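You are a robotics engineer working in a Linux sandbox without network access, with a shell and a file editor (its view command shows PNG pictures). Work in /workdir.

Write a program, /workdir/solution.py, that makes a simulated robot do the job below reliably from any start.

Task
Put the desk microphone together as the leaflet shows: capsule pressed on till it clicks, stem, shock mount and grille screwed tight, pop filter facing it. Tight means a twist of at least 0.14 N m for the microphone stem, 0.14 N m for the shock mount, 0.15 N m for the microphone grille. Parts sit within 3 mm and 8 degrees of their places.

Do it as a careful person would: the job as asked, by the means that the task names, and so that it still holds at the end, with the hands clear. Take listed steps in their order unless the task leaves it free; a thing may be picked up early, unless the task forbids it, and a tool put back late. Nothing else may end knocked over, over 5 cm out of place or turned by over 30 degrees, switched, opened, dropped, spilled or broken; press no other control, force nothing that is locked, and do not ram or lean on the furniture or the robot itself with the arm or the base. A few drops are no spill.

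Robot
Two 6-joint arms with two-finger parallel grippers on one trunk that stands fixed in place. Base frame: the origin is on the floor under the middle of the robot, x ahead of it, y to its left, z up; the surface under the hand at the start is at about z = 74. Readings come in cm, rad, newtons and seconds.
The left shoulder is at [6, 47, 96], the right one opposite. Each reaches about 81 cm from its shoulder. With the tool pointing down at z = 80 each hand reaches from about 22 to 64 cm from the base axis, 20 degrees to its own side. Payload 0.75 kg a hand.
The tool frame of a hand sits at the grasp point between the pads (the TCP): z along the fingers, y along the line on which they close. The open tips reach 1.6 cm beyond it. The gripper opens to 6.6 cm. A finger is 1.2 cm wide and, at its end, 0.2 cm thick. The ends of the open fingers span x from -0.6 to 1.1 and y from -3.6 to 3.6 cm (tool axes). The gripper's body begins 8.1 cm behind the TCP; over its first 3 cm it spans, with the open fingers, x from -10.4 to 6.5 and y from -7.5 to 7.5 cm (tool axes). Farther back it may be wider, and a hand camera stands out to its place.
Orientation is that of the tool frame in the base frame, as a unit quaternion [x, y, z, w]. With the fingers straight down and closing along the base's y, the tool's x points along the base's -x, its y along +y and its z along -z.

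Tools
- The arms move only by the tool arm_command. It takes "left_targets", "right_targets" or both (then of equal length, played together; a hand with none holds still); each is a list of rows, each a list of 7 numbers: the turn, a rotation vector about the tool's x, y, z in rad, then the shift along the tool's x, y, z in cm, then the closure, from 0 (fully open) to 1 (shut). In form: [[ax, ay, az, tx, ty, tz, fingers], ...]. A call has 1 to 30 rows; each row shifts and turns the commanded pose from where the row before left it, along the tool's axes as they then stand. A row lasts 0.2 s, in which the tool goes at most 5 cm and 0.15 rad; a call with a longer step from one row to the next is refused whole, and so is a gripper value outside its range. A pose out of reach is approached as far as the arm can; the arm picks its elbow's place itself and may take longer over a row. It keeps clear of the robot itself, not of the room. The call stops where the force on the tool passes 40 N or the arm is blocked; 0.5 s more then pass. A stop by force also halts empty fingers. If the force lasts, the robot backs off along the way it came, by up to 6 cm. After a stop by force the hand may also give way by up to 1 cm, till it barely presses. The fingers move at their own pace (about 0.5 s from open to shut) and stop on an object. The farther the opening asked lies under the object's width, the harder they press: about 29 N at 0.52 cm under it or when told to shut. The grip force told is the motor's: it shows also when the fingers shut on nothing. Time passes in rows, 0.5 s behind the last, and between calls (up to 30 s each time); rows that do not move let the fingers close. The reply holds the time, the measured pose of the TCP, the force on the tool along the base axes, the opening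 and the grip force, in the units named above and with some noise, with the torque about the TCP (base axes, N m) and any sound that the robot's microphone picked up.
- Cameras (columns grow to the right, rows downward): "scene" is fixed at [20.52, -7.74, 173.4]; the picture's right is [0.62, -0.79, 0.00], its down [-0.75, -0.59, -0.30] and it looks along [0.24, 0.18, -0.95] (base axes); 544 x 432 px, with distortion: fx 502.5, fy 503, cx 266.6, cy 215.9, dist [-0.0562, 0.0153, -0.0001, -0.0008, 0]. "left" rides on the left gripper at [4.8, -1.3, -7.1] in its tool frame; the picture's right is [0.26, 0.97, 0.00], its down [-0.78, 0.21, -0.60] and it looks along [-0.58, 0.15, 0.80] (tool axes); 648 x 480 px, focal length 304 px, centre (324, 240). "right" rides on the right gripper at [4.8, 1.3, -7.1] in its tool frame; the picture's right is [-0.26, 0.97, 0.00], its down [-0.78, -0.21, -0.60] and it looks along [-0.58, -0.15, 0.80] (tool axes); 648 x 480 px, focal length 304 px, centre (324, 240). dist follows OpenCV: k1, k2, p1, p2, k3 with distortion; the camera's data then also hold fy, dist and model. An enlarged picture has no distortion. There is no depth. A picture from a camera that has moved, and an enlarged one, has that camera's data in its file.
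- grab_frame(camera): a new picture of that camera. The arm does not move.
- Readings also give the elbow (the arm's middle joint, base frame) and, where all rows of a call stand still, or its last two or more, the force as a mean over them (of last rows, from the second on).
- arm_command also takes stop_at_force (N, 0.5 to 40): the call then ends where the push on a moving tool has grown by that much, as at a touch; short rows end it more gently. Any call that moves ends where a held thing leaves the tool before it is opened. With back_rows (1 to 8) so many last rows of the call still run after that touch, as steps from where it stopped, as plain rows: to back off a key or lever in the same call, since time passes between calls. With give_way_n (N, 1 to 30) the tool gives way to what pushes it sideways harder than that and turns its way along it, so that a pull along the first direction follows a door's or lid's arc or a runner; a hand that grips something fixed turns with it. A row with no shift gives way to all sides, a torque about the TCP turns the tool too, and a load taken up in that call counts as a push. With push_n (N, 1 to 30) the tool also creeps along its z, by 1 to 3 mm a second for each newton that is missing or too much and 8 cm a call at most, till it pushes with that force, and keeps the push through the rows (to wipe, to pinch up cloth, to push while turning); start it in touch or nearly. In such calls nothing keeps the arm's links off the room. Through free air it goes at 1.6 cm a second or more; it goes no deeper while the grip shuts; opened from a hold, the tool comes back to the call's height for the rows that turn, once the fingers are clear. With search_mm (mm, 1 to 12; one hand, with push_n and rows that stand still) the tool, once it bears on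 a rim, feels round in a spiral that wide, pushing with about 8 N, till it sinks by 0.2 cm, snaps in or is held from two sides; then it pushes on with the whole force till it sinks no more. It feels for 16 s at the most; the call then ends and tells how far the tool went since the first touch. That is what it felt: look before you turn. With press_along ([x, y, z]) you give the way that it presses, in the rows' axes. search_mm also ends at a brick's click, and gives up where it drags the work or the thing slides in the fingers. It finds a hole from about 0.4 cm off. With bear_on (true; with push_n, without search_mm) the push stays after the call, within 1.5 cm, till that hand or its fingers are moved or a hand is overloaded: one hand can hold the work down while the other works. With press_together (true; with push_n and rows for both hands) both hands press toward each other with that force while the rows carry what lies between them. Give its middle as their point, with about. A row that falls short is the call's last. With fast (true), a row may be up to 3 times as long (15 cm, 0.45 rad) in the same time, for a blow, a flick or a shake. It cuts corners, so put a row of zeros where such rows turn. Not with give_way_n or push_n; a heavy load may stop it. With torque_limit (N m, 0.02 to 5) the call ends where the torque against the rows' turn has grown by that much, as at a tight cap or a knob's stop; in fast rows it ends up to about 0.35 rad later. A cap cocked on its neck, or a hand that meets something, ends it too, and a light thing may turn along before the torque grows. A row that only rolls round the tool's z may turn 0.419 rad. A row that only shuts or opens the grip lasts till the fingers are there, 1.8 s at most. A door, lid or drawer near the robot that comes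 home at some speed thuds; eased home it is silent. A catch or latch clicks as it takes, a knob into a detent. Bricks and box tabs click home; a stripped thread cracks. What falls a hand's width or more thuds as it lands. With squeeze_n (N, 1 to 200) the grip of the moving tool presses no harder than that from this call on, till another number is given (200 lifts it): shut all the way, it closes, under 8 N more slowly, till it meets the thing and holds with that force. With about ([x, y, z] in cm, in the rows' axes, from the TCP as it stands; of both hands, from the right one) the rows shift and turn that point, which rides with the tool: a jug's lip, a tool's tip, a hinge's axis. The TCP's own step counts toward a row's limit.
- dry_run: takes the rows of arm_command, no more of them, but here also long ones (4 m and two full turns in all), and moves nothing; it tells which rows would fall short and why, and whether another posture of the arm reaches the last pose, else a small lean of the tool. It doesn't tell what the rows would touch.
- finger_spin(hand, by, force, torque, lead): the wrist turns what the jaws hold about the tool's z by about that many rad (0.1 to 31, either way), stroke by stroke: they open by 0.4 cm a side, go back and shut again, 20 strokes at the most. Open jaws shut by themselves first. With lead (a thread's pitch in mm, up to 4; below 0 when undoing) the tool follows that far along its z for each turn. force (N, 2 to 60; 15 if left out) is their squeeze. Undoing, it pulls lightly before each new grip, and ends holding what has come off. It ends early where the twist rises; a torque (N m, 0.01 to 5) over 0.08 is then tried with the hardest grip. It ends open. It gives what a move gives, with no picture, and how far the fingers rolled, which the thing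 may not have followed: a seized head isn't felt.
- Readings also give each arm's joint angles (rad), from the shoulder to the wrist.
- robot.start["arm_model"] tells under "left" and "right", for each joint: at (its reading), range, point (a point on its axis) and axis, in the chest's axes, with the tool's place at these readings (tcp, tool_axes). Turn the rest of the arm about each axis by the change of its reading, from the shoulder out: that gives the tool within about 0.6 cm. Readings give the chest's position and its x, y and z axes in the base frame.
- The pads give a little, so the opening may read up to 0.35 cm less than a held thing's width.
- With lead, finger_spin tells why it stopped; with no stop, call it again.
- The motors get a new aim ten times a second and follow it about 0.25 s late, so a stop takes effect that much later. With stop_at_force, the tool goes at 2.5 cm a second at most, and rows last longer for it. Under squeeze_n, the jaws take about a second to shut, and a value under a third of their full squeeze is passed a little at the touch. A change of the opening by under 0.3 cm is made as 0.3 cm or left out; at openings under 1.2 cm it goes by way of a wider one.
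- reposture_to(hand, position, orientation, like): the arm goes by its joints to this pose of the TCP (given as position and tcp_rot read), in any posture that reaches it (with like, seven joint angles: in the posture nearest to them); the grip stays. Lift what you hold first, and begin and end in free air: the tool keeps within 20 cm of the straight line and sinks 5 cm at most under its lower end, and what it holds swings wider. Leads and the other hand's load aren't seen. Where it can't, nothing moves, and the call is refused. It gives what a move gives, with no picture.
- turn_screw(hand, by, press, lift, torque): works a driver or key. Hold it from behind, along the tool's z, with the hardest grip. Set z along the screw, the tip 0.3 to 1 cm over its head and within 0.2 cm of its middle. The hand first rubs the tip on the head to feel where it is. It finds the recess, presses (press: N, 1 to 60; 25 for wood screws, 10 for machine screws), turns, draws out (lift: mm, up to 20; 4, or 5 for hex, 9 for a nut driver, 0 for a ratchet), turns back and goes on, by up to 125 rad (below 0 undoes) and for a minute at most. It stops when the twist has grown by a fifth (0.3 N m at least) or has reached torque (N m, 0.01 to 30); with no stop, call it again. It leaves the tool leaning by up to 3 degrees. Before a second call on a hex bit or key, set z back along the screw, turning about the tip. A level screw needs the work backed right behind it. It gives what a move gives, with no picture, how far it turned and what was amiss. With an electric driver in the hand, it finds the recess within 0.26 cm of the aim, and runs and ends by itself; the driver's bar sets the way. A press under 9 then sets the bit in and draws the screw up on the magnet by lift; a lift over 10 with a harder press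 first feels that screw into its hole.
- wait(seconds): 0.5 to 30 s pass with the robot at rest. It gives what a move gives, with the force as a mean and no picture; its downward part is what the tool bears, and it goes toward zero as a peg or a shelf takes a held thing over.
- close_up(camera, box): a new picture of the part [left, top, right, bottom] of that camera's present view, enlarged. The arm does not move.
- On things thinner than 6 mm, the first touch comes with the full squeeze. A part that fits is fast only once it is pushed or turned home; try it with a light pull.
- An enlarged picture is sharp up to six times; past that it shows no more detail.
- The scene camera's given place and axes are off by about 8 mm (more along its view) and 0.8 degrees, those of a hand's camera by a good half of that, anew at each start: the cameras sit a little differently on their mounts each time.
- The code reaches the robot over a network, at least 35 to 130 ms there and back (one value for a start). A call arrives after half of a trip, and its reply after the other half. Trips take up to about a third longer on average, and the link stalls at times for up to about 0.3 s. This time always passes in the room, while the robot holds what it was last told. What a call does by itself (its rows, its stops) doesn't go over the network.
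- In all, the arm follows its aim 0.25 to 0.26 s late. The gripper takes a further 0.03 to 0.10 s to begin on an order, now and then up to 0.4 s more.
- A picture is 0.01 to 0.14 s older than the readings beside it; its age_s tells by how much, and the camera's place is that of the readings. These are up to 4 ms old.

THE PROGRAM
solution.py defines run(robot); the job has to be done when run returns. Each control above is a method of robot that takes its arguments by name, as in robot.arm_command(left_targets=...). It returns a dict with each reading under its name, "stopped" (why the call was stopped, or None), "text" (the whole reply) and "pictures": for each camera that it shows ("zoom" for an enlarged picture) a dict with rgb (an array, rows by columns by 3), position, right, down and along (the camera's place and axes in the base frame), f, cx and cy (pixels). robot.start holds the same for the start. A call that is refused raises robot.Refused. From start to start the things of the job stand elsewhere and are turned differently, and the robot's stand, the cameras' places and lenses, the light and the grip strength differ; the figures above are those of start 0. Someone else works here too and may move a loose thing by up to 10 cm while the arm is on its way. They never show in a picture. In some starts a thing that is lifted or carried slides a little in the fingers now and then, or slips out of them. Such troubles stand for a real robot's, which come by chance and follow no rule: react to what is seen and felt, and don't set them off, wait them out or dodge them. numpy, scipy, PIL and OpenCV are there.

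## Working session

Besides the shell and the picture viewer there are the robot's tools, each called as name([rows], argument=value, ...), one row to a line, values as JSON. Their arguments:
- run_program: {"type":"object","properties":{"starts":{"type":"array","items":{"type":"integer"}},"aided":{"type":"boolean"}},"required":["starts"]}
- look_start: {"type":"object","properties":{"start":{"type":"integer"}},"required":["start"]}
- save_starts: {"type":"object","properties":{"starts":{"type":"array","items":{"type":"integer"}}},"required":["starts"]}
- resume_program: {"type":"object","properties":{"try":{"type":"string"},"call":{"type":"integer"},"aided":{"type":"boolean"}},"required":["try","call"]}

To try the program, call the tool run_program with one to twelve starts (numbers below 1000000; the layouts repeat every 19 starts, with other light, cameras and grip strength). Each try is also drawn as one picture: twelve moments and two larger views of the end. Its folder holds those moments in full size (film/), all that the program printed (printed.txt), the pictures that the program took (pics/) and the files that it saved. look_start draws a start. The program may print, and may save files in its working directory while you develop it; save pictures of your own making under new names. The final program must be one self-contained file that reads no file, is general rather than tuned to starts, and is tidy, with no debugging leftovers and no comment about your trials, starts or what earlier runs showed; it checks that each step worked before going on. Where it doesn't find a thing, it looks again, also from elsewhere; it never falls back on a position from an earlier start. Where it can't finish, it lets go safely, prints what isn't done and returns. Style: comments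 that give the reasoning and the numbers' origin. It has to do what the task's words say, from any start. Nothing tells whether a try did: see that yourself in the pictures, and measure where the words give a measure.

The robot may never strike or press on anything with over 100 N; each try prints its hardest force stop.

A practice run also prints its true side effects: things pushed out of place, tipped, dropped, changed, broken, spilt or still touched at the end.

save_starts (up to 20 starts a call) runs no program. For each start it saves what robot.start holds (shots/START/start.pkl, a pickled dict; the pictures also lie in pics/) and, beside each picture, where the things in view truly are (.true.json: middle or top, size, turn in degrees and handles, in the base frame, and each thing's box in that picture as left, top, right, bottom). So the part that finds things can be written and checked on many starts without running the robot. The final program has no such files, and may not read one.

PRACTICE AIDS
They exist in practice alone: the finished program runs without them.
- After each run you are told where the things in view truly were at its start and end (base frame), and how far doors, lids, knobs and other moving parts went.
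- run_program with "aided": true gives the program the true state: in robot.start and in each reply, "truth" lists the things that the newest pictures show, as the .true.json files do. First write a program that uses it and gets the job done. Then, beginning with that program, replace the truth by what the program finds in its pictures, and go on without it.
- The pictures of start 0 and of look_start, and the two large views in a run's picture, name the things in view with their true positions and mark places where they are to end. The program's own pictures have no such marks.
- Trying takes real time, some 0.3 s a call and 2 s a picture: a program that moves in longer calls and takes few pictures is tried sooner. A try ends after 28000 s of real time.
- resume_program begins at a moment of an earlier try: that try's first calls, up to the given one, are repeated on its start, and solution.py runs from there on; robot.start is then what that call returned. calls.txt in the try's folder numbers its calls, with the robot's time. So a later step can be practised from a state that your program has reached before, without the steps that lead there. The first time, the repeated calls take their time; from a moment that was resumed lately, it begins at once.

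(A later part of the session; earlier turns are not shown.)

```bash
cd /workdir; cat src/g_hand.py src/h_join.py
```

```text
# ---------------------------------------------------------------- handling parts

class Handler(Planner):
    """Takes parts, sets them down and slides the base, each time guided by the hand's own camera."""

    def find(self, arm, name, guess, doubt, turned=0.1):
        """The pose of a loose part that should be about doubt (cm) and turned (rad) from the guess."""
        tilting = 0.02 if name in RACKED else 0.01
        yawing = 0.001 if name in ROUND and abs(guess[2, 2]) > 0.5 else turned
        fit = best_fit([self.look(arm).behind(self.pieces([name]))], SHAPES[name], guess,
                       [tilting, tilting, yawing, doubt, doubt, 0.25], shift(middle(name, guess)))
        if fit.quality < 0.42:
            self.refute(name, f"the {name} is not where it was expected")
        self.poses[name] = fit.pose
        return fit.pose

    def sight(self, picture, turned=0.06):
        """Find all that is fast as one shape; it may have turned about the stud by about that much (rad)."""
        base = levelled("base", self.poses["base"])
        solids = [solid.moved(BUILT[name]) for name in self.fast for solid in SHAPES[name]]
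        fit = best_fit([picture.behind(self.pieces(self.fast))], solids, base, [0.01, 0.01, turned, 0.4, 0.4, 0.25],
                       shift(apply(base, STUD)))
        if fit.length < 5:  # from close above, a wide part may hide all that is under it
            return
        if fit.quality < 0.35:
            raise Trouble("the microphone is not where it was")
        self.poses |= {name: fit.pose @ BUILT[name] for name in self.built}

    def measure(self, arm):
        """Find how the load sits in the fingers; returns the picture, with the load as a thing in the way.

        The pads centre it and square it up, but it may slide between them and pivot, most easily about y.
        """
        name, T, picture = arm.load, arm.pose, self.look(arm)
        planned = inverse(arm.way.grasp.tool)
        guess = T @ shift(PAD - apply(planned @ inverse(arm.held), PAD)) @ planned  # as planned, but slid as last seen
        solids = SHAPES[name]
        if name == "foam":  # it narrows as a whole between the fingers
            solids = [solid.moved(np.diag([1, 0.955, 1, 1])) for solid in solids]
        firm, loose = [0.003, 0.015, 0.003, 0.3, 0.08, 0.3], [0.05, 0.15, 0.05, 0.55, 0.08, 0.55]
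        fit, pivoted, sunk = (best_fit([picture], solids, shift(-drop * UP) @ guess, sigma, T @ shift(PAD))
                              for drop, sigma in ((0, firm), (0, loose), (1.8, loose)))
        if pivoted.quality > fit.quality + 0.1:  # one picture tells a pivot to 3 degrees only, so it must be plain
            fit = pivoted
        lead = -0.08 if name == "grille" else 0.1  # the grille's mesh offers edges to a wrong fit too
        if sunk.quality > fit.quality + lead and (fit.pose - sunk.pose)[2, 3] > 1:
            fit = sunk
        if fit.quality < (0.5 if name == "foam" else 0.35) or arm.read("finger_gap") < 0.3:
            raise Trouble(f"the {name} is not in the fingers")
        arm.held = inverse(T) @ fit.pose
        return picture.behind([(solid, fit.pose) for solid in SHAPES[name]])

    def close_at(self, arm, T, name, width):
        """Foam would be squashed flat by the full force, so it is only narrowed by 0.3 cm."""
        if not arm.arrive(T):
            raise Missed(f"the fingers don't get to the {name}")
        arm.ease()
        if abs(arm.fingers(width - 0.3 if name == "foam" else 0) - width) > 0.6:
            raise Missed(f"the fingers have missed the {name}")

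    def grip(self, name, way):
        """Close the fingers on a loose part, finding it anew twice on the way in."""
        arm, tool, pose = way.arm, way.grasp.tool, way.pose
        self.use(arm)
        arm.fingers(opening(way.grasp.width))
        self.travel(arm, arm.chain.angles(arm.chain.backed(pose @ tool, 7)))
        pose = self.find(arm, name, pose, 0.8)
        for back in (6.5, 3.5):
            arm.glide(arm.chain.backed(pose @ tool, back), 1.5)
        with self.blaming(self.missed, name, way, Missed):
            self.close_at(arm, self.find(arm, name, pose, 0.3, 0.04) @ tool, name, way.grasp.width)

    def take(self, name, way):
        arm = way.arm
        self.grip(name, way)
        arm.load, arm.way, arm.held = name, way, inverse(way.grasp.tool)
        from_table, lifted = self.on_table(name), shift(2.5 * UP) @ arm.pose
        del self.poses[name]
        arm.glide(lifted, 0.7)  # straight up, which frees a part from its peg
        self.measure(arm)
        if from_table and norm(apply(way.grasp.tool @ arm.held, PAD) - PAD) > 1.1:  # the pads are 2 cm long
            self.put(way._replace(pose=shift(-2.5 * UP) @ lifted @ inverse(way.grasp.tool)))
            raise Askew(f"the {name} has slid in the fingers")

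    def let_go(self, arm, gap, back=4):
        """Stop pushing, so that the hand doesn't spring when it opens, and back away."""
        arm.ease()
        arm.fingers(gap)
        arm.load = None
        arm.glide(arm.chain.backed(arm.pose, back), 1.4)

    def put(self, way):
        """Set the load down on the table."""
        arm, name = way.arm, way.arm.load
        self.travel(arm, arm.chain.angles(shift(2.5 * UP) @ way.pose @ way.grasp.tool))
        self.measure(arm)
        goal = way.pose @ inverse(arm.held)
        arm.glide(shift(0.8 * UP) @ goal)
        arm.lower(goal, 1.2)
        self.let_go(arm, opening(way.grasp.width))
        self.poses[name], self.missed[name][:] = way.pose, 0
        self.find(arm, name, way.pose, 0.5)
        arm.move(arm.chain.backed(arm.pose, 3))

    def arrange(self, urgent):
        """Move the parts that stand in the way, or that no easy hold takes to their seats. If one can't be
        taken, and can't wait until its turn has cleared the way, what obstructs the arm is moved first."""
        moves = collections.Counter()
        for _ in range(16):
            loose = [name for name in ORDER if name not in self.built and (name in urgent or not self.racked(name))]
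            hindering = self.in_the_way(self.site)
            todo = [name for name in loose
                    if name in hindering or self.carriage(name)[0] >= (10 if moves[name] < 2 else np.inf)]
            costs = {name: cheapest(self.holds(name))[0] for name in ORDER if name not in self.built}
            movable = [name for name in costs if costs[name] < np.inf]
            name, avoid = min((name for name in todo if name in movable), key=costs.get, default=None), ()
            for stuck in todo:
                if not name and (stuck in urgent + hindering
                                 or cheapest(self.holds(stuck, None, self.onward(stuck)))[0] == np.inf):
                    name, avoid = self.obstructor(stuck, [other for other in movable if moves[other] < 3])
                if not name and stuck in urgent:
                    self.refute(stuck, f"no hand can get at the {stuck}")
            if not name:
                return
            moves[name] += 1
            pick, put = self.staging(name, avoid)
            self.take(name, pick)
            self.put(put)
        raise Trouble("the parts can't be laid out within reach")

    def racked(self, name):
        return name in RACKED and self.poses[name][2, 3] > TABLE + 0.6 and self.poses[name][2, 2] > 0.9

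    def slide(self):
        """Slide the base to the site by its stud, or by what is screwed on it: it is heavier than a hand may lift."""
        handle = self.fast[:3][-1]
        for _ in range(6):
            if norm((self.site - self.poses["base"])[:2, 3]) < 1.5:
                self.spot = apply(self.poses["base"], STUD)
                return
            way, step = self.leg(handle)
            arm = way.arm
            self.grip(handle, way)
            start, aim = arm.pose, step
            for _ in range(4):  # against the base's friction the hand trails by up to 3 cm, so it aims beyond
                if arm.follow(arm.line(shift(aim) @ start, 0.8), touching=True):
                    raise Trouble("the base has slipped out of the fingers, or met something")
                gone = (arm.pose - start)[:3, 3] * [1, 1, 0]
                if norm(step - gone) < 0.6:
                    break
                aim = aim + step - gone
            self.poses |= {name: shift(gone) @ self.poses[name] for name in self.built}
            self.let_go(arm, opening(way.grasp.width), 7)
            self.sight(self.look(arm), 0.3)  # it swings round behind the stud
        raise Trouble("the base doesn't come to its place")


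# ---------------------------------------------------------------- joining parts

def rolls(angle, step):
    """Rows that roll the tool by that angle, in steps of at most that size."""
    count = int(abs(angle) / step) + 1
    return [np.r_[0, 0, angle / count, 0, 0, 0]] * count


class Fitter(Handler):
    """Seats the parts and makes them fast."""

    def __init__(self, robot):
        super().__init__(robot)
        self.carried = set()  # the parts that have been over their seats
        self.turned = collections.Counter()  # how far each screwed part has been turned since it was seated

    def inspect(self, picture, name):
        """Find the microphone, and then the part by itself, since it has play or may not be home.

        A part that sits askew, on the rim or beside its seat counts as loose again, at the pose found.
        Tells whether enough of the part was in view.
        """
        self.sight(picture)
        rise = 0 if name in self.fast else SEATS[name].rise
        home, picture = seat(name, self.poses), picture.behind(self.pieces([name]))
        fit, askew = (best_fit([picture], SHAPES[name], shift(0.6 * rise * UP) @ home,
                               [tilt, tilt, 0.01, aside, aside, up + rise / 3])
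                      for tilt, aside, up in ((0.015, 0.12, 0.08), (0.2, 0.5, 0.7)))
        if fit.length < 4:
            return False
        off = difference(home, askew.pose)
        amiss = norm(off[:2]) > 8 * DEG or norm(off[3:5]) > 0.35 or off[5] > rise + 0.35
        if (name not in self.fast and amiss and askew.quality > max(0.55, fit.quality + 0.12)
                and not self.is_refuted(name, askew.pose)):
            self.built, self.poses[name] = [other for other in self.built if other != name], askew.pose
            raise Askew(f"the {name} sits askew")
        if fit.quality < 0.4:
            raise Trouble(f"the {name} is not on its seat")
        self.poses[name] = fit.pose
        return True

    def tap(self, arm, goal, spot, rim, deepest):
        """Rise, come down over the spot and feel for the seat. The friction in the joints is steady only after
        some way in one direction, hence the run-up. Returns the height reached."""
        for _ in range(3):
            arm.move(shift(spot + UP * (rim + 1.1)) @ goal)
            if (arm.pose - goal)[2, 3] > rim + 0.4:
                break
        else:
            return -np.inf  # a thread has caught and holds the hand down
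        arm.move(shift(spot + UP * (rim + 0.45)) @ goal)
        return arm.lower(shift(spot) @ goal, deepest)

    def feel(self, arm, name, goal):
        """Tap at the likeliest spots round the goal, where the part touches its seat, until it sinks in."""
        rim, needed = 0.0, 0.8
        if SEATS[name].rim - SEATS[name].home < 1.2:
            # These sink in by 0.3 to 0.6 cm, no more than the eye errs; a tap beside the hole tells the rim's height.
            rim, needed = self.tap(arm, goal, 0.5 * goal[:3, 1], 0.3, 1.2), 0.2
        spots = grid(*[np.linspace(-0.6, 0.6, 31)] * 2)
        belief = np.exp(-0.5 * (norm(spots) / 0.2) ** 2)
        for _ in range(8):
            if self.tap(arm, goal, spots[belief.argmax()], rim, needed + 0.1 - rim) < rim - needed:
                return True
            # A part finds its hole from about 0.15 cm off, so the hole is unlikely to be that near to this tap.
            belief *= 1 - 0.9 * np.exp(-(norm((spots - (arm.pose - goal)[:3, 3])[:, :2]) / 0.15) ** 4)
        return False

    def aim(self, arm, spin):
        """The tool pose at which the load, turned by spin about its axis, just touches its seat."""
        name = arm.load
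        return shift(UP * (SEATS[name].rim - SEATS[name].home)) @ seat(name, self.poses) @ spin @ inverse(arm.held)

    def outlook(self, arm, T):
        """A tool pose near T, as high, from which the camera sees about half of the load's support.

        From T itself the load may hide it, and under a leaning hand it lies beyond the picture's edge.
        """
        support, points, gap = SEATS[arm.load].support, self.obstacles(arm), arm.read("finger_gap")
        least, views = min(2, arm.clearance(arm.chain.angles(T), gap, points) - 0.3), [(-1, T)]
        across, under = T[:3, 1] * [1, 1, 0], self.poses[support]
        for aside, back in itertools.product((0, 2.5, -2.5, 5, -5), (0, 3, 6, 9)):
            step = aside * across + back * np.cross(UP, across)
            halfway, P = (arm.chain.within(shift(share * step) @ T, 0.3) for share in (0.5, 1))
            if all(arm.chain.reaches(pose, 0.2) and arm.clearance(arm.chain.angles(pose), gap, points) > least
                   for pose in (halfway, P)):
                eye = (inverse(under) @ P @ arm.on_mount(arm.errors))[:3, 3]
                seen = arm.would_see(P, apply(under, outline(SHAPES[support], eye, 0.2)[0]), self.pieces([support]))
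                views.append((min(0.5, seen.mean()) - 0.015 * norm(step), P))
        return max(views, key=lambda view: view[0])[1]

    def line_up(self, arm, spin):
        """Come down to 1.5 cm over the seat, seeing load and seat in the same pictures; returns the aim."""
        name, support = arm.load, SEATS[arm.load].support
        for height in (2.2, 1.5):
            arm.glide(self.outlook(arm, shift(height * UP) @ self.aim(arm, spin)))
            if support == "base":
                self.sight(self.measure(arm))
            else:
                self.inspect(self.measure(arm), support)
        goal = self.aim(arm, spin)
        arm.glide(shift(1.5 * UP) @ goal)
        return goal

    def insert(self, name, way):
        """Carry the load to its seat, let it sink in as far as it goes under a few newtons, and let go."""
        arm, depth = way.arm, SEATS[name].rim - SEATS[name].home
        spin = turn(UP * (bearing(way.pose[:, 0]) - bearing(seat(name, self.poses)[:, 0])))
        self.carried.add(name)
        self.left.clicked = self.right.clicked = False
        self.travel(arm, arm.chain.angles(arm.chain.within(shift(3.5 * UP) @ self.aim(arm, spin), 0.3)))
        for _ in range(4):
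            goal = self.line_up(arm, spin)
            if name == "foam" or self.feel(arm, name, goal):  # the foam centres itself on the grille's dome
                break
        else:
            arm.glide(shift(2.5 * UP) @ goal)
            raise Trouble(f"the {name} doesn't find its seat")
        if name == "foam":  # narrowed, it jams at the foot of the dome; set free between the fingers, it slides on
            arm.lower(goal, 1.1, 0.35)
            arm.fingers(way.grasp.width + 0.3)
        else:
            arm.ease()
            arm.lower(arm.pose, depth, 0.4)
        self.let_go(arm, opening(way.grasp.width))
        self.poses[name], self.turned[name] = seat(name, self.poses), 0
        self.built.append(name)
        self.inspect(self.look(arm), name)
        arm.move(arm.chain.backed(arm.pose, 3))

    def come_over(self, name, tool):
        """Bring the open right hand over a seated part; tool gives its pose for the work from the part's."""
        arm = self.right
        self.travel(arm, arm.chain.angles(arm.chain.backed(tool(self.poses[name]), 5)))
        self.inspect(self.look(arm), name)
        arm.glide(arm.chain.backed(tool(self.poses[name]), 4))

    def steady_body(self):
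        """The body turns freely in the mount, so the left hand holds it while the grille is screwed on."""
        arm = self.left
        self.use(arm)
        cost, T = self.steadying(self.poses)
        if cost == np.inf:
            raise Trouble("the left hand can't get at the body")
        arm.fingers(OPEN)
        self.travel(arm, arm.chain.angles(arm.chain.backed(T, 7)))
        for back in (7, 4):
            arm.glide(arm.chain.backed(T, back))
            before = middle("body", self.poses["body"])
            self.inspect(self.look(arm), "body")
            T = shift(middle("body", self.poses["body"]) - before) @ T
        self.close_at(arm, T, "body", GRIPS["body"][1])

    def twist(self, arm):
        """The torque against tightening (N m)."""
        return -np.dot(arm.read("wrist_torque"), arm.pose[:3, 2])

    def stroke(self, arm):
        """Roll on to the stroke's end; tells whether the thread has come tight on the way.

        A free thread takes up to 0.1 N m and the reading errs by 0.05, so tight is 0.35 N m, which leaves
        well over the 0.15 asked. Or it is 0.25 N m kept up for 0.3 rad: then the base turns, or the pads slip.
        """
        while arm.q[5] < STROKE - 0.1:
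            if arm.send(rolls(min(STROKE - arm.q[5], 2.8), 0.1), torque_limit=0.18, about=TWIST_AXIS.tolist()):
                twists = []
                while len(twists) < 10 or (len(twists) < 30 and max(twists[-3:]) > 0.17):
                    arm.send(rolls(0.02, 0.1))
                    twists.append(self.twist(arm))
                    if np.mean(twists[-2:]) > 0.35 or sum(twist > 0.25 for twist in twists) >= 15:
                        return True
        return False

    def unscrew(self, arm, name):
        """Undo all that was turned and a little more, so that the part drops into the start of its thread."""
        left = self.turned.pop(name) + 0.5
        while True:
            angle = min(left, arm.q[5] + STROKE + 0.5)
            arm.send(rolls(-angle, 0.1), about=TWIST_AXIS.tolist())
            left -= angle
            if left <= 0:
                return
            arm.fingers(OPEN)
            arm.send(rolls(STROKE - arm.q[5], 0.4), about=TWIST_AXIS.tolist())
            arm.fingers(0)

    def screw(self, name):
        """Turn the part home in strokes of 0.7 turns; the threads take three to five turns."""
        arm, width = self.right, TWISTS[name][1]

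        def tool(pose):  # from above, heights are seen best on the whole microphone
            return twisting_pose(arm, name, placed(pose, np.r_[pose[:2, 3], seat(name, self.poses)[2, 3]]), -STROKE)

        if name == "grille":
            self.steady_body()
        else:
            self.use(arm)
        arm.fingers(OPEN)
        self.come_over(name, tool)
        for _ in range(12):
            arm.glide(shift(2.2 * UP) @ tool(self.poses[name]))
            self.inspect(self.look(arm), name)  # each stroke may shove the base a little
            self.close_at(arm, tool(self.poses[name]), name, width)
            arm.lower(arm.pose, 0.6)  # a light push, or the hand may creep up and lift the part off its thread
            tight = self.stroke(arm)
            self.turned[name] += arm.q[5] + STROKE
            if tight and self.turned[name] < 1.5 * 2 * np.pi:  # so early, the thread is crossed: begin anew
                self.unscrew(arm, name)
                tight = False
            if tight:
                break
            arm.ease()
            arm.fingers(OPEN)
            arm.glide(shift(2.2 * UP) @ arm.pose, 1.2)  # clear of the part, which a rubbing finger would undo
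            arm.send(rolls(-STROKE - arm.q[5], 0.4))
        self.let_go(arm, OPEN, 5)
        if name == "grille":
            self.let_go(self.left, OPEN, 7)
        self.sight(self.look(arm), 0.25)  # the base turns along once the thread is tight
        if not tight:
            raise Trouble(f"the {name} doesn't come tight")

    def press(self, name, forces):
        """Press the part down with the shut fingertips, harder and harder until it clicks."""
        arm = self.right

        def tool(pose):  # the middle of the fingertips, on the axis of the seat and as high as the part's top
            top = seat(name, self.poses)[:3, 3] * [1, 1, 0] + UP * (pose[2, 3] + HEIGHT[name])
            return placed(hand_pose(arm.heading(top)), top) @ shift([-PAD[0], 0, -1.6])

        self.use(arm)
        arm.fingers(OPEN)
        self.come_over(name, tool)
        arm.fingers(0)
        arm.glide(shift(1.2 * UP) @ tool(self.poses[name]))
        goal = tool(seat(name, self.poses))
        arm.lower(goal, 0.8)
        for force in forces:
            if not arm.clicked:
                arm.send([np.zeros(6)] * 5, push_n=force)
        arm.forget_slack()
        arm.glide(shift(3 * UP) @ arm.pose)
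        arm.fingers(OPEN)
        self.inspect(self.look(arm), name)

    def fasten(self, name):
        """The body, the post and the filter just rest on their seats."""
        if name in TWISTS:
            self.screw(name)
        elif name == "capsule":
            self.press(name, (10, 16, 20, 24, 27, 30, 30))  # it takes 20 to 24 N
            if not any(arm.clicked for arm in self.arms):
                raise Trouble("the capsule doesn't click")
        elif name == "foam" and (self.poses[name] - seat(name, self.poses))[2, 3] > 0.15:  # mostly it slides home
            self.press(name, (6,))
            if (self.poses[name] - seat(name, self.poses))[2, 3] > 0.35:
                raise Trouble("the foam is not all the way down")
        self.fast.append(name)
```

```bash
cd /workdir; cat src/i_job.py dev/wrap.py tmp/drop.py; cat sum.sh lg.sh
```

```text
# ---------------------------------------------------------------- the job

class Job(Fitter):
    """The steps in their order, and what is done when one fails."""

    explored = False

    def calibrate(self):
        """Look at the base from ten sides and rolls with each hand; returns those pictures, truly placed."""
        calibration = self.calibration = Calibration(self.arms, levelled("base", self.poses["base"]))
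        shots = []
        for arm in self.arms:
            self.use(arm)
            pictures, count = [], 0
            for k, roll in enumerate((0, 70, 140, 100, 30, -40, -110, -140, -70, 0)):
                view = (0, 25, -25)[k % 3], (20, 45)[k % 2], roll, (26, 32, 32, 26)[k % 4]
                for picture in self.view(arm, calibration.base()[:3, 3], *view):
                    span = 0.24 if count == 0 else 0.12 if count < 4 else 0.04  # the aim gets surer with each view
                    guess = sighted(picture, SHAPES["base"], calibration.base(), span)
                    fit = Fit([picture], SHAPES["base"], guess, [0.15] * 3 + [3] * 3, 0.7)
                    pictures.append(picture)
                    shots.append((arm, arm.q - arm.errors[:6], picture))
                    if fit.quality > 0.5:
                        calibration.add_base(arm, picture, fit)
                        count += 1
            if count < 6:
                raise Trouble(f"the {arm.side} hand doesn't see the base well enough")
            calibration.add_fingers(arm, pictures)
        for arm, q, picture in shots:
            T = arm.chain.tool(q + arm.errors[:6])
            picture.pose, picture.blockers = T @ arm.on_mount(arm.errors), finger_pieces(T, OPEN)
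        return [picture for _, _, picture in shots]

    def search(self, names, pictures):
        """Find these parts; those that don't show may have fallen over, and are then looked for from elsewhere."""
        self.identify(names, pictures)
        for aside in (None, 25, -25):
            missing = [name for name in names if name not in self.poses]
            if missing and aside:
                pictures[1:1] = self.sweep(aside)
            self.identify(missing, pictures[:7], fallen=True)
        if "rack" in self.poses:
            rack = self.poses.pop("rack")
            self.poses |= {name: rack @ T for name, T in RACKED.items()}

    def require(self, names):
        for name in names:
            if name not in self.poses:
                self.refuted.clear()  # a look that failed may have been wrong
                raise Trouble(f"the {name} is nowhere to be seen")

    def explore(self):
        """Find the base, calibrate the arms on it, then find the other parts and map what else stands about."""
        self.poses = {}
        self.search(["base"], [self.overview()])
        self.require(["base"])
        pictures, scene, before = self.calibrate(), self.overview(), self.poses["base"]
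        score, after = self.judge("base", before, [scene])
        if score < 0.4 or norm(difference(before, after)[2:5] * [7, 1, 1]) > 0.5:
            raise Trouble("the base has been moved during the calibration")
        self.scene = scene.pose = self.calibration.base() @ inverse(before) @ self.scene
        self.poses["base"] = self.calibration.base()
        pictures = [scene] + self.sweep() + pictures
        self.search(["rack", *ROUND], pictures)
        self.chart(pictures)
        self.at_first = scene, scene.mask(self.pieces())
        self.explored = True

    def check_seat(self, name):
        """Look from the side whether the part is on its seat, askew on it, or not there."""
        for arm, aside in ((self.right, -25), (self.left, 0), (self.right, 25)):
            self.use(arm)
            home = self.poses[name] = seat(name, self.poses)
            pictures = self.view(arm, middle(name, home), aside, 45, distance=26)
            del self.poses[name]
            with contextlib.suppress(Trouble):
                for picture in pictures:
                    if self.inspect(picture, name):
                        self.built.append(name)
            if name in self.poses:
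                return

    def check_stance(self, name):
        """From above, a part on its head looks like one that stands; views from two sides tell."""
        place = middle(name, self.poses[name])
        arm = min(self.arms, key=lambda arm: abs(norm((place - arm.chain.shoulder)[:2]) - 55))
        self.use(arm)
        pictures = [picture for aside in (-25, 25) for picture in self.view(arm, place, aside, 50, distance=26)]
        score, pose = max((self.judge(name, resting(name, place, *stance), pictures) for stance in stances(name, True)),
                          key=lambda one: one[0])
        if score > 0.35:
            self.poses[name] = pose

    def survey(self):
        """Check on every part, and search for those that are not where they were."""
        pictures = [self.overview()] + self.sweep()
        for name in [name for name in self.poses if name not in self.built[1:]]:
            score, pose = self.judge(name, self.poses[name], pictures)
            if score < 0.3 or norm(middle(name, pose) - middle(name, self.poses[name])) > 1.2:
                del self.poses[name]
        self.poses = {name: T for name, T in self.poses.items() if name not in self.built[1:]}
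        self.search(["base"], pictures)
        self.require(["base"])
        while self.fast[-1] in ("body", "foam", "post", "filter"):  # these only rest on their seats
            self.fast.pop()
        self.built = self.fast.copy()
        self.poses |= {name: self.poses["base"] @ BUILT[name] for name in self.built}
        askew = {}
        for name in ORDER[len(self.fast) - 1:]:
            if name in self.carried and SEATS[name].support in self.built and not self.on_table(name):
                self.check_seat(name)
                if name in self.poses and name not in self.built:
                    askew[name] = self.poses.pop(name)
        missing = [name for name in ORDER if name not in self.poses]
        self.identify(askew, pictures, fallen=True)  # one picture's word is taken only if the part lies nowhere else
        self.poses = askew | self.poses
        self.search(["rack"] * (not RACKED.keys() & self.poses.keys()) + missing, pictures)
        self.others = self.others[self.outside_parts(self.others)]
        for name in missing:
            if self.on_table(name):
                self.check_stance(name)

    def prepare(self, name):
        """Have the microphone where the hands can do this step, and the part where one hold takes it to its seat."""
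        if (self.spot is None or norm((self.site - self.poses["base"])[:2, 3]) > 3
                or name not in self.built and cheapest(self.seatings(name, self.onward(name)))[0] == np.inf):
            self.choose_site()
            self.arrange([])
            self.slide()
            self.arrange([])
        if name not in self.built and self.carriage(name)[0] >= 10:
            self.arrange([name])

    def work(self):
        self.require(ORDER)
        for name in ORDER[len(self.fast) - 1:]:
            for _ in range(4):
                with contextlib.suppress(Askew):  # then the part is simply taken off and put on again
                    self.prepare(name)
                    if name not in self.built:
                        _, pick, put = self.carriage(name)
                        self.take(name, pick)
                        with self.blaming(self.misled, name, put, Trouble):
                            self.insert(name, put)
                    self.fasten(name)
                    break
                self.recover()
            else:
                raise Trouble(f"the {name} doesn't sit straight")
        self.use(None)

    def unload(self, arm):
        """Set the load down on a free spot, in whatever stance the present hold allows, or else where it is."""
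        name = arm.load
        spots = self.spots(name, arm.pose[:3, 3])
        ways = (self.holds(name, resting(name, spot, *stance)).way(arm.way.key)
                for some in (spots[:12], spots[12::3]) for stance in stances(name, True)[::3] for spot in some)
        try:
            self.put(next(way for way in ways if way.cost < np.inf))
        except (Trouble, StopIteration):
            if arm.load and arm.read("finger_gap") > 0.3:
                arm.lower(arm.pose, arm.pose[2, 3] - TABLE)

    def recover(self):
        """Get both hands empty and clear, whatever they were doing."""
        for arm in reversed(self.arms):
            if arm.load and arm.read("finger_gap") > 0.3:
                self.unload(arm)
            if abs(arm.q - self.homes[arm]).max() > 0.1:
                self.let_go(arm, opening(arm.read("finger_gap")))
        self.use(None)
        for arm in self.arms:
            arm.fingers(OPEN)

    def persist(self):
        """After any trouble, let go, look at everything again and go on from what is found."""
        for attempt in range(20):
            try:
                if attempt:
                    self.recover()
                if not self.explored:
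                    self.explore()
                elif attempt:
                    self.survey()
                return self.work()
            except (Trouble, self.robot.Refused, np.linalg.LinAlgError) as trouble:
                print(f"Looking again: {trouble}.")
        with contextlib.suppress(Trouble, self.robot.Refused):
            self.recover()
        print("Not done:", ", ".join(name for name in ORDER if name not in self.fast) or "taking the hands away")


def run(robot):
    Job(robot).persist()


# ======== DEV WRAPPER
import pickle, time, os, sys, glob, traceback, resource
np.set_printoptions(suppress=True, linewidth=220, precision=2)
LOG = open('log.txt', 'w')
class Dev: lines = set(); calls = 0; t = 0; truth = {}; fits = []; pics = []; n = 0; job = None; cpu0 = time.process_time(); t0 = time.time()
def log(*a): print(f'{Dev.calls:4d} {Dev.t:5.0f}', *a, file=LOG, flush=True)
NAMES={'microphone base':'base','microphone stem':'stem','shock mount':'mount','microphone body':'body','microphone capsule':'capsule','microphone grille':'grille','foam windshield':'foam','pop filter post':'post','pop filter':'filter','peg board':'board'}
def truth_pose(t):
    T = turn(UP * t['yaw'] * DEG) @ turn(Y * t['tilt'] * DEG); return placed(T, t['centre'] - T[:3, 2] * t['size'][2] / 2)
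def tr(n):
    t = Dev.truth.get(n); return t and (t['centre'], t['yaw'], t['tilt'])
def err(n, T):
    t = Dev.truth.get(n)
    return None if t is None else (apply(T, UP * t['size'][2] / 2) - t['centre']).round(2)
class Proxy:
    def __init__(s, r): s.r = r; s.start = r.start; s.Refused = r.Refused
    def __getattr__(s, k):
        f = getattr(s.r, k)
        def call(**kw):
            r = f(**kw); Dev.calls += 1; Dev.t = r.get('time', Dev.t)
            if 'pictures' in r and r['pictures']:
                Dev.truth = {NAMES[t['name']]: t for t in r.get('truth') or [] if t['name'] in NAMES}; Dev.n += 1; Dev.raw = next(iter(r['pictures'].values()))['position']
            if r.get('stopped') and 'torque grew' not in r['stopped']: log('   STOP', r['stopped'][:150])
            for l in r.get('text', '').split('\n'):
                if 'leant' in l or 'out of reach' in l or 'struck' in l: log('   NOTE', l[:170])
            if r.get('heard'): log('   HEARD', r['heard'])
            return r
        return call
def draw(pic, solids, T, size=300):
    o = (255 * (pic.smooth / 255) ** .7).astype('u1')
    uv = pic.outline(solids, T, 4 / pic.scale(T[:3, 3]))[1]
    if not len(uv): return cv2.resize(o, (size, size))
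    c = (uv.min(0) + uv.max(0)) / 2; k = min(3, .75 * size / np.ptp(uv, axis=0).max().clip(1))
    o = cv2.warpAffine(o, np.c_[np.eye(2) * k, size / 2 - k * c], (size, size), flags=cv2.INTER_CUBIC)
    for u in (uv - c) * k + size / 2: cv2.circle(o, tuple((u * 16).astype(int).tolist()), 12, (255, 0, 0), -1, cv2.LINE_AA, 4)
    return o
_bf = best_fit
def best_fit(pictures, solids, guess, sigma, *a, **k):
    f = _bf(pictures, solids, guess, sigma, *a, **k); picture = pictures[0]
    if len(pictures) > 1: return f
    pass; n = next((n for n in SHAPES if SHAPES[n] is solids), 'foam' if len(solids) == 2 else 'built'); who = sys._getframe(1).f_code.co_name.replace('<genexpr>', sys._getframe(2).f_code.co_name[:4] + ('LS' if sys._getframe(1).f_locals.get('drop') else 'L' if max(sigma[:2]) > .1 else ''))
    d = difference(guess, f.pose); m = 'base' if n == 'built' else n; tag = f'{Dev.calls:04d}_{who}_{n}'
    log(f'   {who} {n} q{f.quality:.2f} l{f.length:.0f} d', (d[:3] / DEG).round(1), d[3:], 'err', err(m, f.pose), 'tilt', Dev.truth.get(m, {}).get('tilt'), 'pic', Dev.n)
    os.makedirs('fits', exist_ok=True); im = draw(picture, solids, f.pose); cv2.putText(im, f'{tag} {f.quality:.2f}', (3, 12), 0, .42, (255, 255, 0), 1, cv2.LINE_AA); cv2.imwrite(f'fits/{tag}.jpg', im[..., ::-1])
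    pickle.dump(dict(raw=Dev.raw, n=Dev.n, f=picture.focal, c=picture.centre, pose=picture.pose, name=n, guess=guess, sigma=sigma, a=a, k=k, fit=f.pose, truth=Dev.truth, fast=list(Dev.job.fast),
        blockers=[(next(((m, i) for m in SHAPES for i, x in enumerate(SHAPES[m]) if x is s), None) or ('finger', ([x for _, x in FINGERS] + GRIPPER).index(s)), T) for s, T in picture.blockers]), open(f'fits/{tag}.pkl', 'wb'))
    return f
def desc(w):
    T = w.pose @ w.grasp.tool; return f"{w.arm.side[0]} lean{np.degrees(np.arcsin(-T[2,0])):.0f} c{w.cost:.1f} at{w.pose[:3,3].round(1)} q{w.arm.chain.angles(T).round(1)}"
def checkpoint(job, tag):
    if not (tag == 'explored' or SAVE): return
    r = job.robot; job.robot = job.left.robot = job.right.robot = None
    job.left.picture = job.right.picture = None; F = job.calibration.fingers; job.calibration.fingers = {}
    class P(pickle.Pickler):
        def reducer_override(s, o):
            return (str, ('@' + o.__name__,)) if False else NotImplemented
        def persistent_id(s, o): return o.__name__ if isinstance(o, type) and globals().get(o.__name__) is o and o.__module__ == __name__ else None
    P(open(f'state_{Dev.calls}.pkl', 'wb')).dump(job); job.robot = job.left.robot = job.right.robot = r; job.calibration.fingers = F
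    log('CHECKPOINT', tag, f'cpu {time.process_time()-Dev.cpu0:.0f} real {time.time()-Dev.t0:.0f} mem {resource.getrusage(0).ru_maxrss>>10}')
def hook(cls, name, before=None, after=None):
    f = getattr(cls, name, None)
    if f is None: return
    def g(self, *a, **k):
        if before: before(self, *a, **k)
        r = f(self, *a, **k)
        if after: after(self, r, *a, **k)
        return r
    setattr(cls, name, g)
def show_poses(j, *a, **k):
    j.robot.grab_frame(camera='scene') if AIDED else 0
    log('poses', *[f'{n}{j.poses[n][:2,3].round()}{"" if j.poses[n][2,2]>.9 else "L"}:{err(n, j.poses[n])}' for n in j.poses], 'others', len(j.others))
AIDED = False; SAVE = False
hook(Job, 'calibrate', after=lambda j, r, *a: log('calibrated', len(j.calibration.sightings), 'rms', j.calibration.misfit(np.r_[j.left.errors, j.right.errors, j.calibration.change])[:6*len(j.calibration.sightings)].std().round(2), *[(a.errors[:6] / DEG).round(1) for a in j.arms], err('base', j.calibration.base())))
hook(Job, 'explore', after=lambda j, r: (show_poses(j), checkpoint(j, 'explored')))
hook(Job, 'survey', before=lambda j, *a: checkpoint(j, 'survey'), after=show_poses)
hook(Job, 'choose_site', after=lambda j, r: log('site', apply(j.site, STUD)))
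hook(Job, 'grip', before=lambda j, n, w: (checkpoint(j, 'grip ' + n), log('GRIP', n, desc(w))), after=lambda j, r, n, w: log('   gap', w.arm.read('finger_gap')))
hook(Job, 'put', before=lambda j, w: log('PUT', desc(w)))
hook(Job, 'insert', before=lambda j, n, w: log('INSERT', n, desc(w)))
hook(Job, 'fasten', before=lambda j, n: (checkpoint(j, 'fasten ' + n)))
hook(Job, 'tap', after=lambda j, r, arm, goal, spot, rim, deep: log('   tap', spot[:2], 'at', (arm.pose - goal)[:3, 3], 'F', arm.read('force')))
hook(Job, 'let_go', before=lambda j, arm, *a: log('   let go', arm.side, arm.load, arm.load and (arm.pose @ arm.held)[:3, 3], 'F', arm.read('force')))
TW = []
hook(Arm, 'lower', after=lambda a, r, goal, deepest, give=.25: (give != .25 or a.gap == 0 and not a.load) and log('   lowered', round(r, 2), 'of', round(deepest, 2), 'F', a.read('force')))
hook(Job, 'close_at', after=lambda j, r, arm, T, n, w: n in j.built and n != 'base' and log('   close', n, apply(inverse(arm.pose), middle(n, j.poses[n]))))
hook(Job, 'outlook', after=lambda j, r, arm, T: log('   outlook', round(float((r - T)[:3, 3] @ T[:3, 1]), 1), round(float(norm((r - T)[:3, 3])), 1)))
hook(Job, 'check_stance', after=lambda j, r, n: log('   stance', n, round(np.degrees(np.arccos(np.clip(j.poses[n][2, 2], -1, 1)))), err(n, j.poses[n]), tr(n)))
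hook(Job, 'twist', after=lambda j, r, arm: TW.append(round(float(r), 2)))
hook(Job, 'stroke', after=lambda j, r, arm: (log('   stroke', r, f'end {-np.dot(arm.read("wrist_torque"), arm.pose[:3, 2]):.2f} roll {arm.q[5]:.2f} gap', arm.read('finger_gap'), arm.pose[:3, 3], 'F', arm.read('force'), TW), TW.clear()))
hook(Job, 'recover', before=lambda j, *a: log('TROUBLE', *a))
_init = Trouble.__init__
def _trouble(s, *a): _init(s, *a); log('!! trouble:', *a)
Trouble.__init__ = _trouble
hook(Job, '__init__', after=lambda j, r, robot: setattr(Dev, 'job', j))
_run = run
def run(robot):
    global AIDED
    AIDED = 'truth' in robot.start
    proxy = Proxy(robot)
    try:
        if RESUME:
            class U(pickle.Unpickler):
                def persistent_load(s, n): return globals()[n]
            job = Dev.job = U(open(f'/workdir/runs/{RESUME[0]}/state_{RESUME[1]}.pkl', 'rb')).load(); Dev.calls = RESUME[1]; AIDED = RESUME[2]; job.explored = True
            job.robot = job.left.robot = job.right.robot = proxy
            resumed(job)
        else:
            _run(proxy)
    except BaseException:
        log(traceback.format_exc()[-1500:])
    log('END', Dev.job.fast, f'cpu {time.process_time()-Dev.cpu0:.0f} real {time.time()-Dev.t0:.0f} mem {resource.getrusage(0).ru_maxrss>>10}')
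def resumed(job): job.persist()
DROPS = os.environ.get('DROPS', 'filter post body mount capsule grille foam stem').split()
def droptest(job):
    if not hasattr(job, 'todo'):
        job.rng = np.random.default_rng(int(abs(job.poses['base'][0, 3]) * 1000)); job.todo = list(job.rng.permutation(DROPS)); job.last = None; job.tries = 0
    job.require(ORDER)
    if job.spot is None: job.choose_site(); job.arrange([]); job.slide()
    while True:
        if job.last:
            job.tries += 1
            if job.tries < 6:
                for _ in range(3):
                    with contextlib.suppress(Askew):
                        if job.carriage(job.last)[0] >= 10: job.arrange([job.last])
                        break
                    job.recover()
                job.robot.grab_frame(camera='scene'); log('RESULT ok', job.last, job.tries, tr(job.last), f'{job.carriage(job.last)[0]:.1f}')
            else: log('RESULT FAILED', job.last)
            job.last = None
        if not job.todo or time.time() - Dev.t0 > 2700: return
        name = str(job.todo.pop()); _, pick, put = job.carriage(name)
        if pick is None: log('RESULT skip', name); continue
        job.take(name, pick); arm = pick.arm
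        path = job.route(arm, arm.chain.angles(arm.chain.within(shift(6 * UP) @ put.pose @ put.grasp.tool, .3))); k = int(job.rng.integers(4, len(path) - 2))
        arm.follow(path[:k]); z = (arm.pose @ arm.held)[:3, 3]; arm.gap = OPEN; arm.follow(path[k:k + 3]); arm.fingers(0); job.robot.wait(seconds=3); job.robot.grab_frame(camera='scene')
        log('RESULT DROP', name, 'from', z, 'to', tr(name)); job.last, job.tries = name, 0
        raise Trouble('dropped')
Job.work = droptest
def persist(self):
    for attempt in range(50):
        try:
            if attempt: self.recover()
            if not self.explored: self.explore()
            elif attempt: self.survey()
            return self.work()
        except (Trouble, self.robot.Refused) as trouble:
            if 'nowhere' in str(trouble):
                self.lost = getattr(self, 'lost', 0) + 1
                if self.lost > 2: return log('RESULT LOST', trouble)
Job.persist = persist
# sum.sh RUNPREFIX : troubles and ends
for d in runs/$1*; do echo "== $d"; grep -a "trouble\|END\|Error\|STOP\|NOTE\|HEARD" $d/log.txt | grep -v "HEARD snap\|except (" | cut -c1-${3:-150} | head -${2:-14}; done
# lg.sh RUNDIR FROMCALL TOCALL [grep -v pattern] [width]
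awk -v a=$2 -v b=$3 '$1+0>=a && $1+0<=b' runs/$1/log.txt | grep -av "CHECKPOINT\|LINE\|TROUBLE${4:+\\|$4}" | sed 's/ tilt 0 pic.*//; s/ pic [0-9]*$//; s/  */ /g; s/^ *\([0-9]*\) [0-9]* /\1 /; s/\[ /[/g; s/ \]/]/g; s/<genexpr>/meas/' | cut -c1-${5:-200}
```

```bash
cd /workdir; cat sub.py; cat tmp/s4.py; cat tmp/dl.py; cat tmp/det.py; cat tmp/v2.py
```

```text
import glob
def sub(*pairs):
    for a,b in zip(pairs[::2],pairs[1::2]):
        hits=[p for p in sorted(glob.glob('/workdir/src/[a-i]_*.py'))+['/workdir/dev/wrap.py'] if a in open(p).read()]
        assert len(hits)==1 and open(hits[0]).read().count(a)==1,(a,hits)
        s=open(hits[0]).read(); open(hits[0],'w').write(s.replace(a,b))
exec(open('/workdir/tmp/dl.py').read())
GT=pickle.load(open('/workdir/tmp/gt.pkl','rb'))
class U(pickle.Unpickler):
    def persistent_load(s, n): return globals()[n]
def state(d): return U(open(sorted(glob.glob(f'{d}/state_*.pkl'))[0],'rb')).load()
def cmp(n,T,G):
    a=np.degrees(np.arccos(np.clip(T[:3,2]@G[:3,2],-1,1)))
    return f'{norm(middle(n,T)-middle(n,G)):.1f}cm {a:.0f}deg'
sel=sys.argv[2:]
for f in [f for f in GT if not sel or tag(f) in sel][int(sys.argv[1])::2]:
    D=pickle.load(open(f,'rb')); n=D['name']; G=GT[f]; t0=time.time(); run=os.path.dirname(f)
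    c=Cell.__new__(Cell); c.refuted=[]; c.poses=dict(D['known'])
    for g in GT:
        if os.path.dirname(g)==run and g<f:
            E=pickle.load(open(g,'rb')); m=E['name']
            if m in D['truth']: c.poses[m]=shift(np.subtract(D['truth'][m]['centre'],E['truth'][m]['centre']))@GT[g]
    F=pickle.load(open(run+'/first.pkl','rb')); earlier=unpack(F['scene']); parts=earlier.mask([(s,T) for m,T in F['poses'].items() for s in SHAPES[m]])
    scene=unpack(D['scene']); changed=abs(cv2.blur(scene.tints-earlier.tints,(5,5))/[.25,.1,.06]).max(-1)>1
    scene.scenery=cv2.dilate(changed|parts,None,iterations=3)==0
    pics=[scene]+[unpack(p) for p in D['sweep']]; J=c.judge; seen=[]
    def jj(n,T,p):
        r=J(n,T,p); seen.append((r[0],norm(middle(n,r[1])-middle(n,G)))); return r
    c.judge=jj; c.identify([n],pics[:1] if 0 else pics,fallen=True); del c.judge
    o=f"{tag(f)} {n:8s} {D['truth'][n]['tilt']:3.0f} n{len(seen)//5} good {max([s for s,d in seen if d<3],default=0):.2f} bad {max([s for s,d in seen if d>=3],default=0):.2f} {time.time()-t0:.0f}s"
    if n in c.poses:
        o+=' '+cmp(n,c.poses[n],G)
        if norm(middle(n,c.poses[n])-middle(n,G))<4:
            it=iter(D['close']+[None]*3); c.arms=[type('A',(),{'chain':type('C',(),{'shoulder':UP})})]; c.use=lambda a:0
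            c.view=lambda *a,**k:[unpack(p).behind([(BENCH,np.eye(4))]) for p in [next(it)] if p]; c.score=0
            try: c.examine(n); o+=f' -> {cmp(n,c.poses[n],G)}'
            except Trouble: o+=' REFUTED'
            o+=f' score {c.score:.2f} {time.time()-t0:.0f}s'
    print(o,flush=True)
import sys,pickle,glob,os,time
sys.path.insert(0,'/workdir')
for f in sorted(glob.glob(os.environ.get('S','/workdir/src')+'/[a-i]_*.py')): exec(compile(open(f).read(),f,'exec'))
np.set_printoptions(suppress=True,linewidth=220,precision=2)
FF=[x for _,x in FINGERS]+GRIPPER
def unpack(p):
    rgb=cv2.imdecode(p['rgb'],1); P=Picture(dict(p,rgb=rgb),p['pose'],[(FF[i],T) for i,T in p['blockers']]); P.rgb=rgb; return P
CASES=sorted(glob.glob('/workdir/runs/06[89]_*/drop*.pkl'))
def tag(f): return f.split('start')[1][:2]+'.'+f[-5]
def crop(P,c,w,size=240,shapes=None):
    k=size/(w*P.scale(c)); u=P.project(c); im=(255*(P.rgb/255)**.7).astype('u1')
    o=cv2.warpAffine(im,np.c_[np.eye(2)*k,size/2-k*u],(size,size),flags=cv2.INTER_CUBIC)
    for solids,T in shapes or []:
        for v in (P.outline(solids,T,size/50/k/P.scale(c))[1]-u)*k+size/2: cv2.circle(o,tuple((v*16).astype(int).tolist()),14,(255,0,0),-1,cv2.LINE_AA,4)
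    return o
def sheet(ims,cols,out='/workdir/tmp/o.png'):
    ims=ims+[ims[0]*0]*(-len(ims)%cols)
    cv2.imwrite(out,np.vstack([np.hstack(ims[i:i+cols]) for i in range(0,len(ims),cols)])[...,::-1])
def label(o,t): cv2.putText(o,t,(2,12),0,.42,(255,255,0),1,cv2.LINE_AA); return o
exec(open('tmp/lib.py').read())
for st in sorted(RUNS)[int(sys.argv[1])::2]:
    D=load(st); c=Cell(D['robot']); arms=c.arms; E,B=pickle.load(open(f'tmp/err{st}.pkl','rb')); P=D['P']; P['rack']=P['post']@inverse(RACKED['post']); t0=time.time()
    for a,e in zip(arms,E): a.errors=e
    p=D['pics'][0]; pic=Picture(p,p['pose']); c.identify(['base'],[pic]); o=f"{st} {difference(P['base'],c.poses['base'])[2:5]} {time.time()-t0:.0f}s"
    pic.pose=B@inverse(c.poses['base'])@pic.pose; c.poses['base']=B
    pics=[pic]+[handpic(arms[p['side']=='right'],p) for p in D['pics'] if p['tag']=='cal']
    Dl=B@inverse(P['base']); J=c.judge; bad={}
    def jj(n,T,p):
        r=J(n,T,p)
        if n!='rack' and min(norm(middle(n,r[1])-middle(m,Dl@P[m])) for m in P)>4: bad[n]=max(bad.get(n,0),round(float(r[0]),2))
        return r
    c.judge=jj; c.identify(['rack',*ROUND],pics); del c.judge; o=f'{st} {list(bad.values())}'
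    for n in ['rack',*ROUND]:
        o+=f" {n} "+(f"{c.judge(n,c.poses[n],pics)[0]:.2f}/{norm(difference(Dl@P[n],c.poses[n])[3:]):.1f}" if n in c.poses else 'MISSING')
    c.chart(pics); print(o,len(c.others),f'{time.time()-t0:.0f}s',flush=True)
    c.robot=None
    for a in arms: a.robot=None
    pickle.dump(c,open(f'tmp/cell{st}.pkl','wb'))
exec(open('/workdir/tmp/dl.py').read())
GT=pickle.load(open('/workdir/tmp/gt.pkl','rb')); ims=[]
for a in sys.argv[1:]:
    t,k=a.split(':'); f=next(f for f in CASES if tag(f)==t); D=pickle.load(open(f,'rb')); n=D['name']
    P=unpack((D['close']+[D['scene']])[int(k)]); T=refined(P,n,GT[f])[1] if 0 else Fit([P],SHAPES[n],GT[f],[.02]*3+[.2]*3,.2).pose
    ims.append(label(crop(P,middle(n,T),max(HEIGHT[n],2*RADIUS[n])*1.35+.5,250,[(SHAPES[n],T)]),a))
sheet(ims,6)
```

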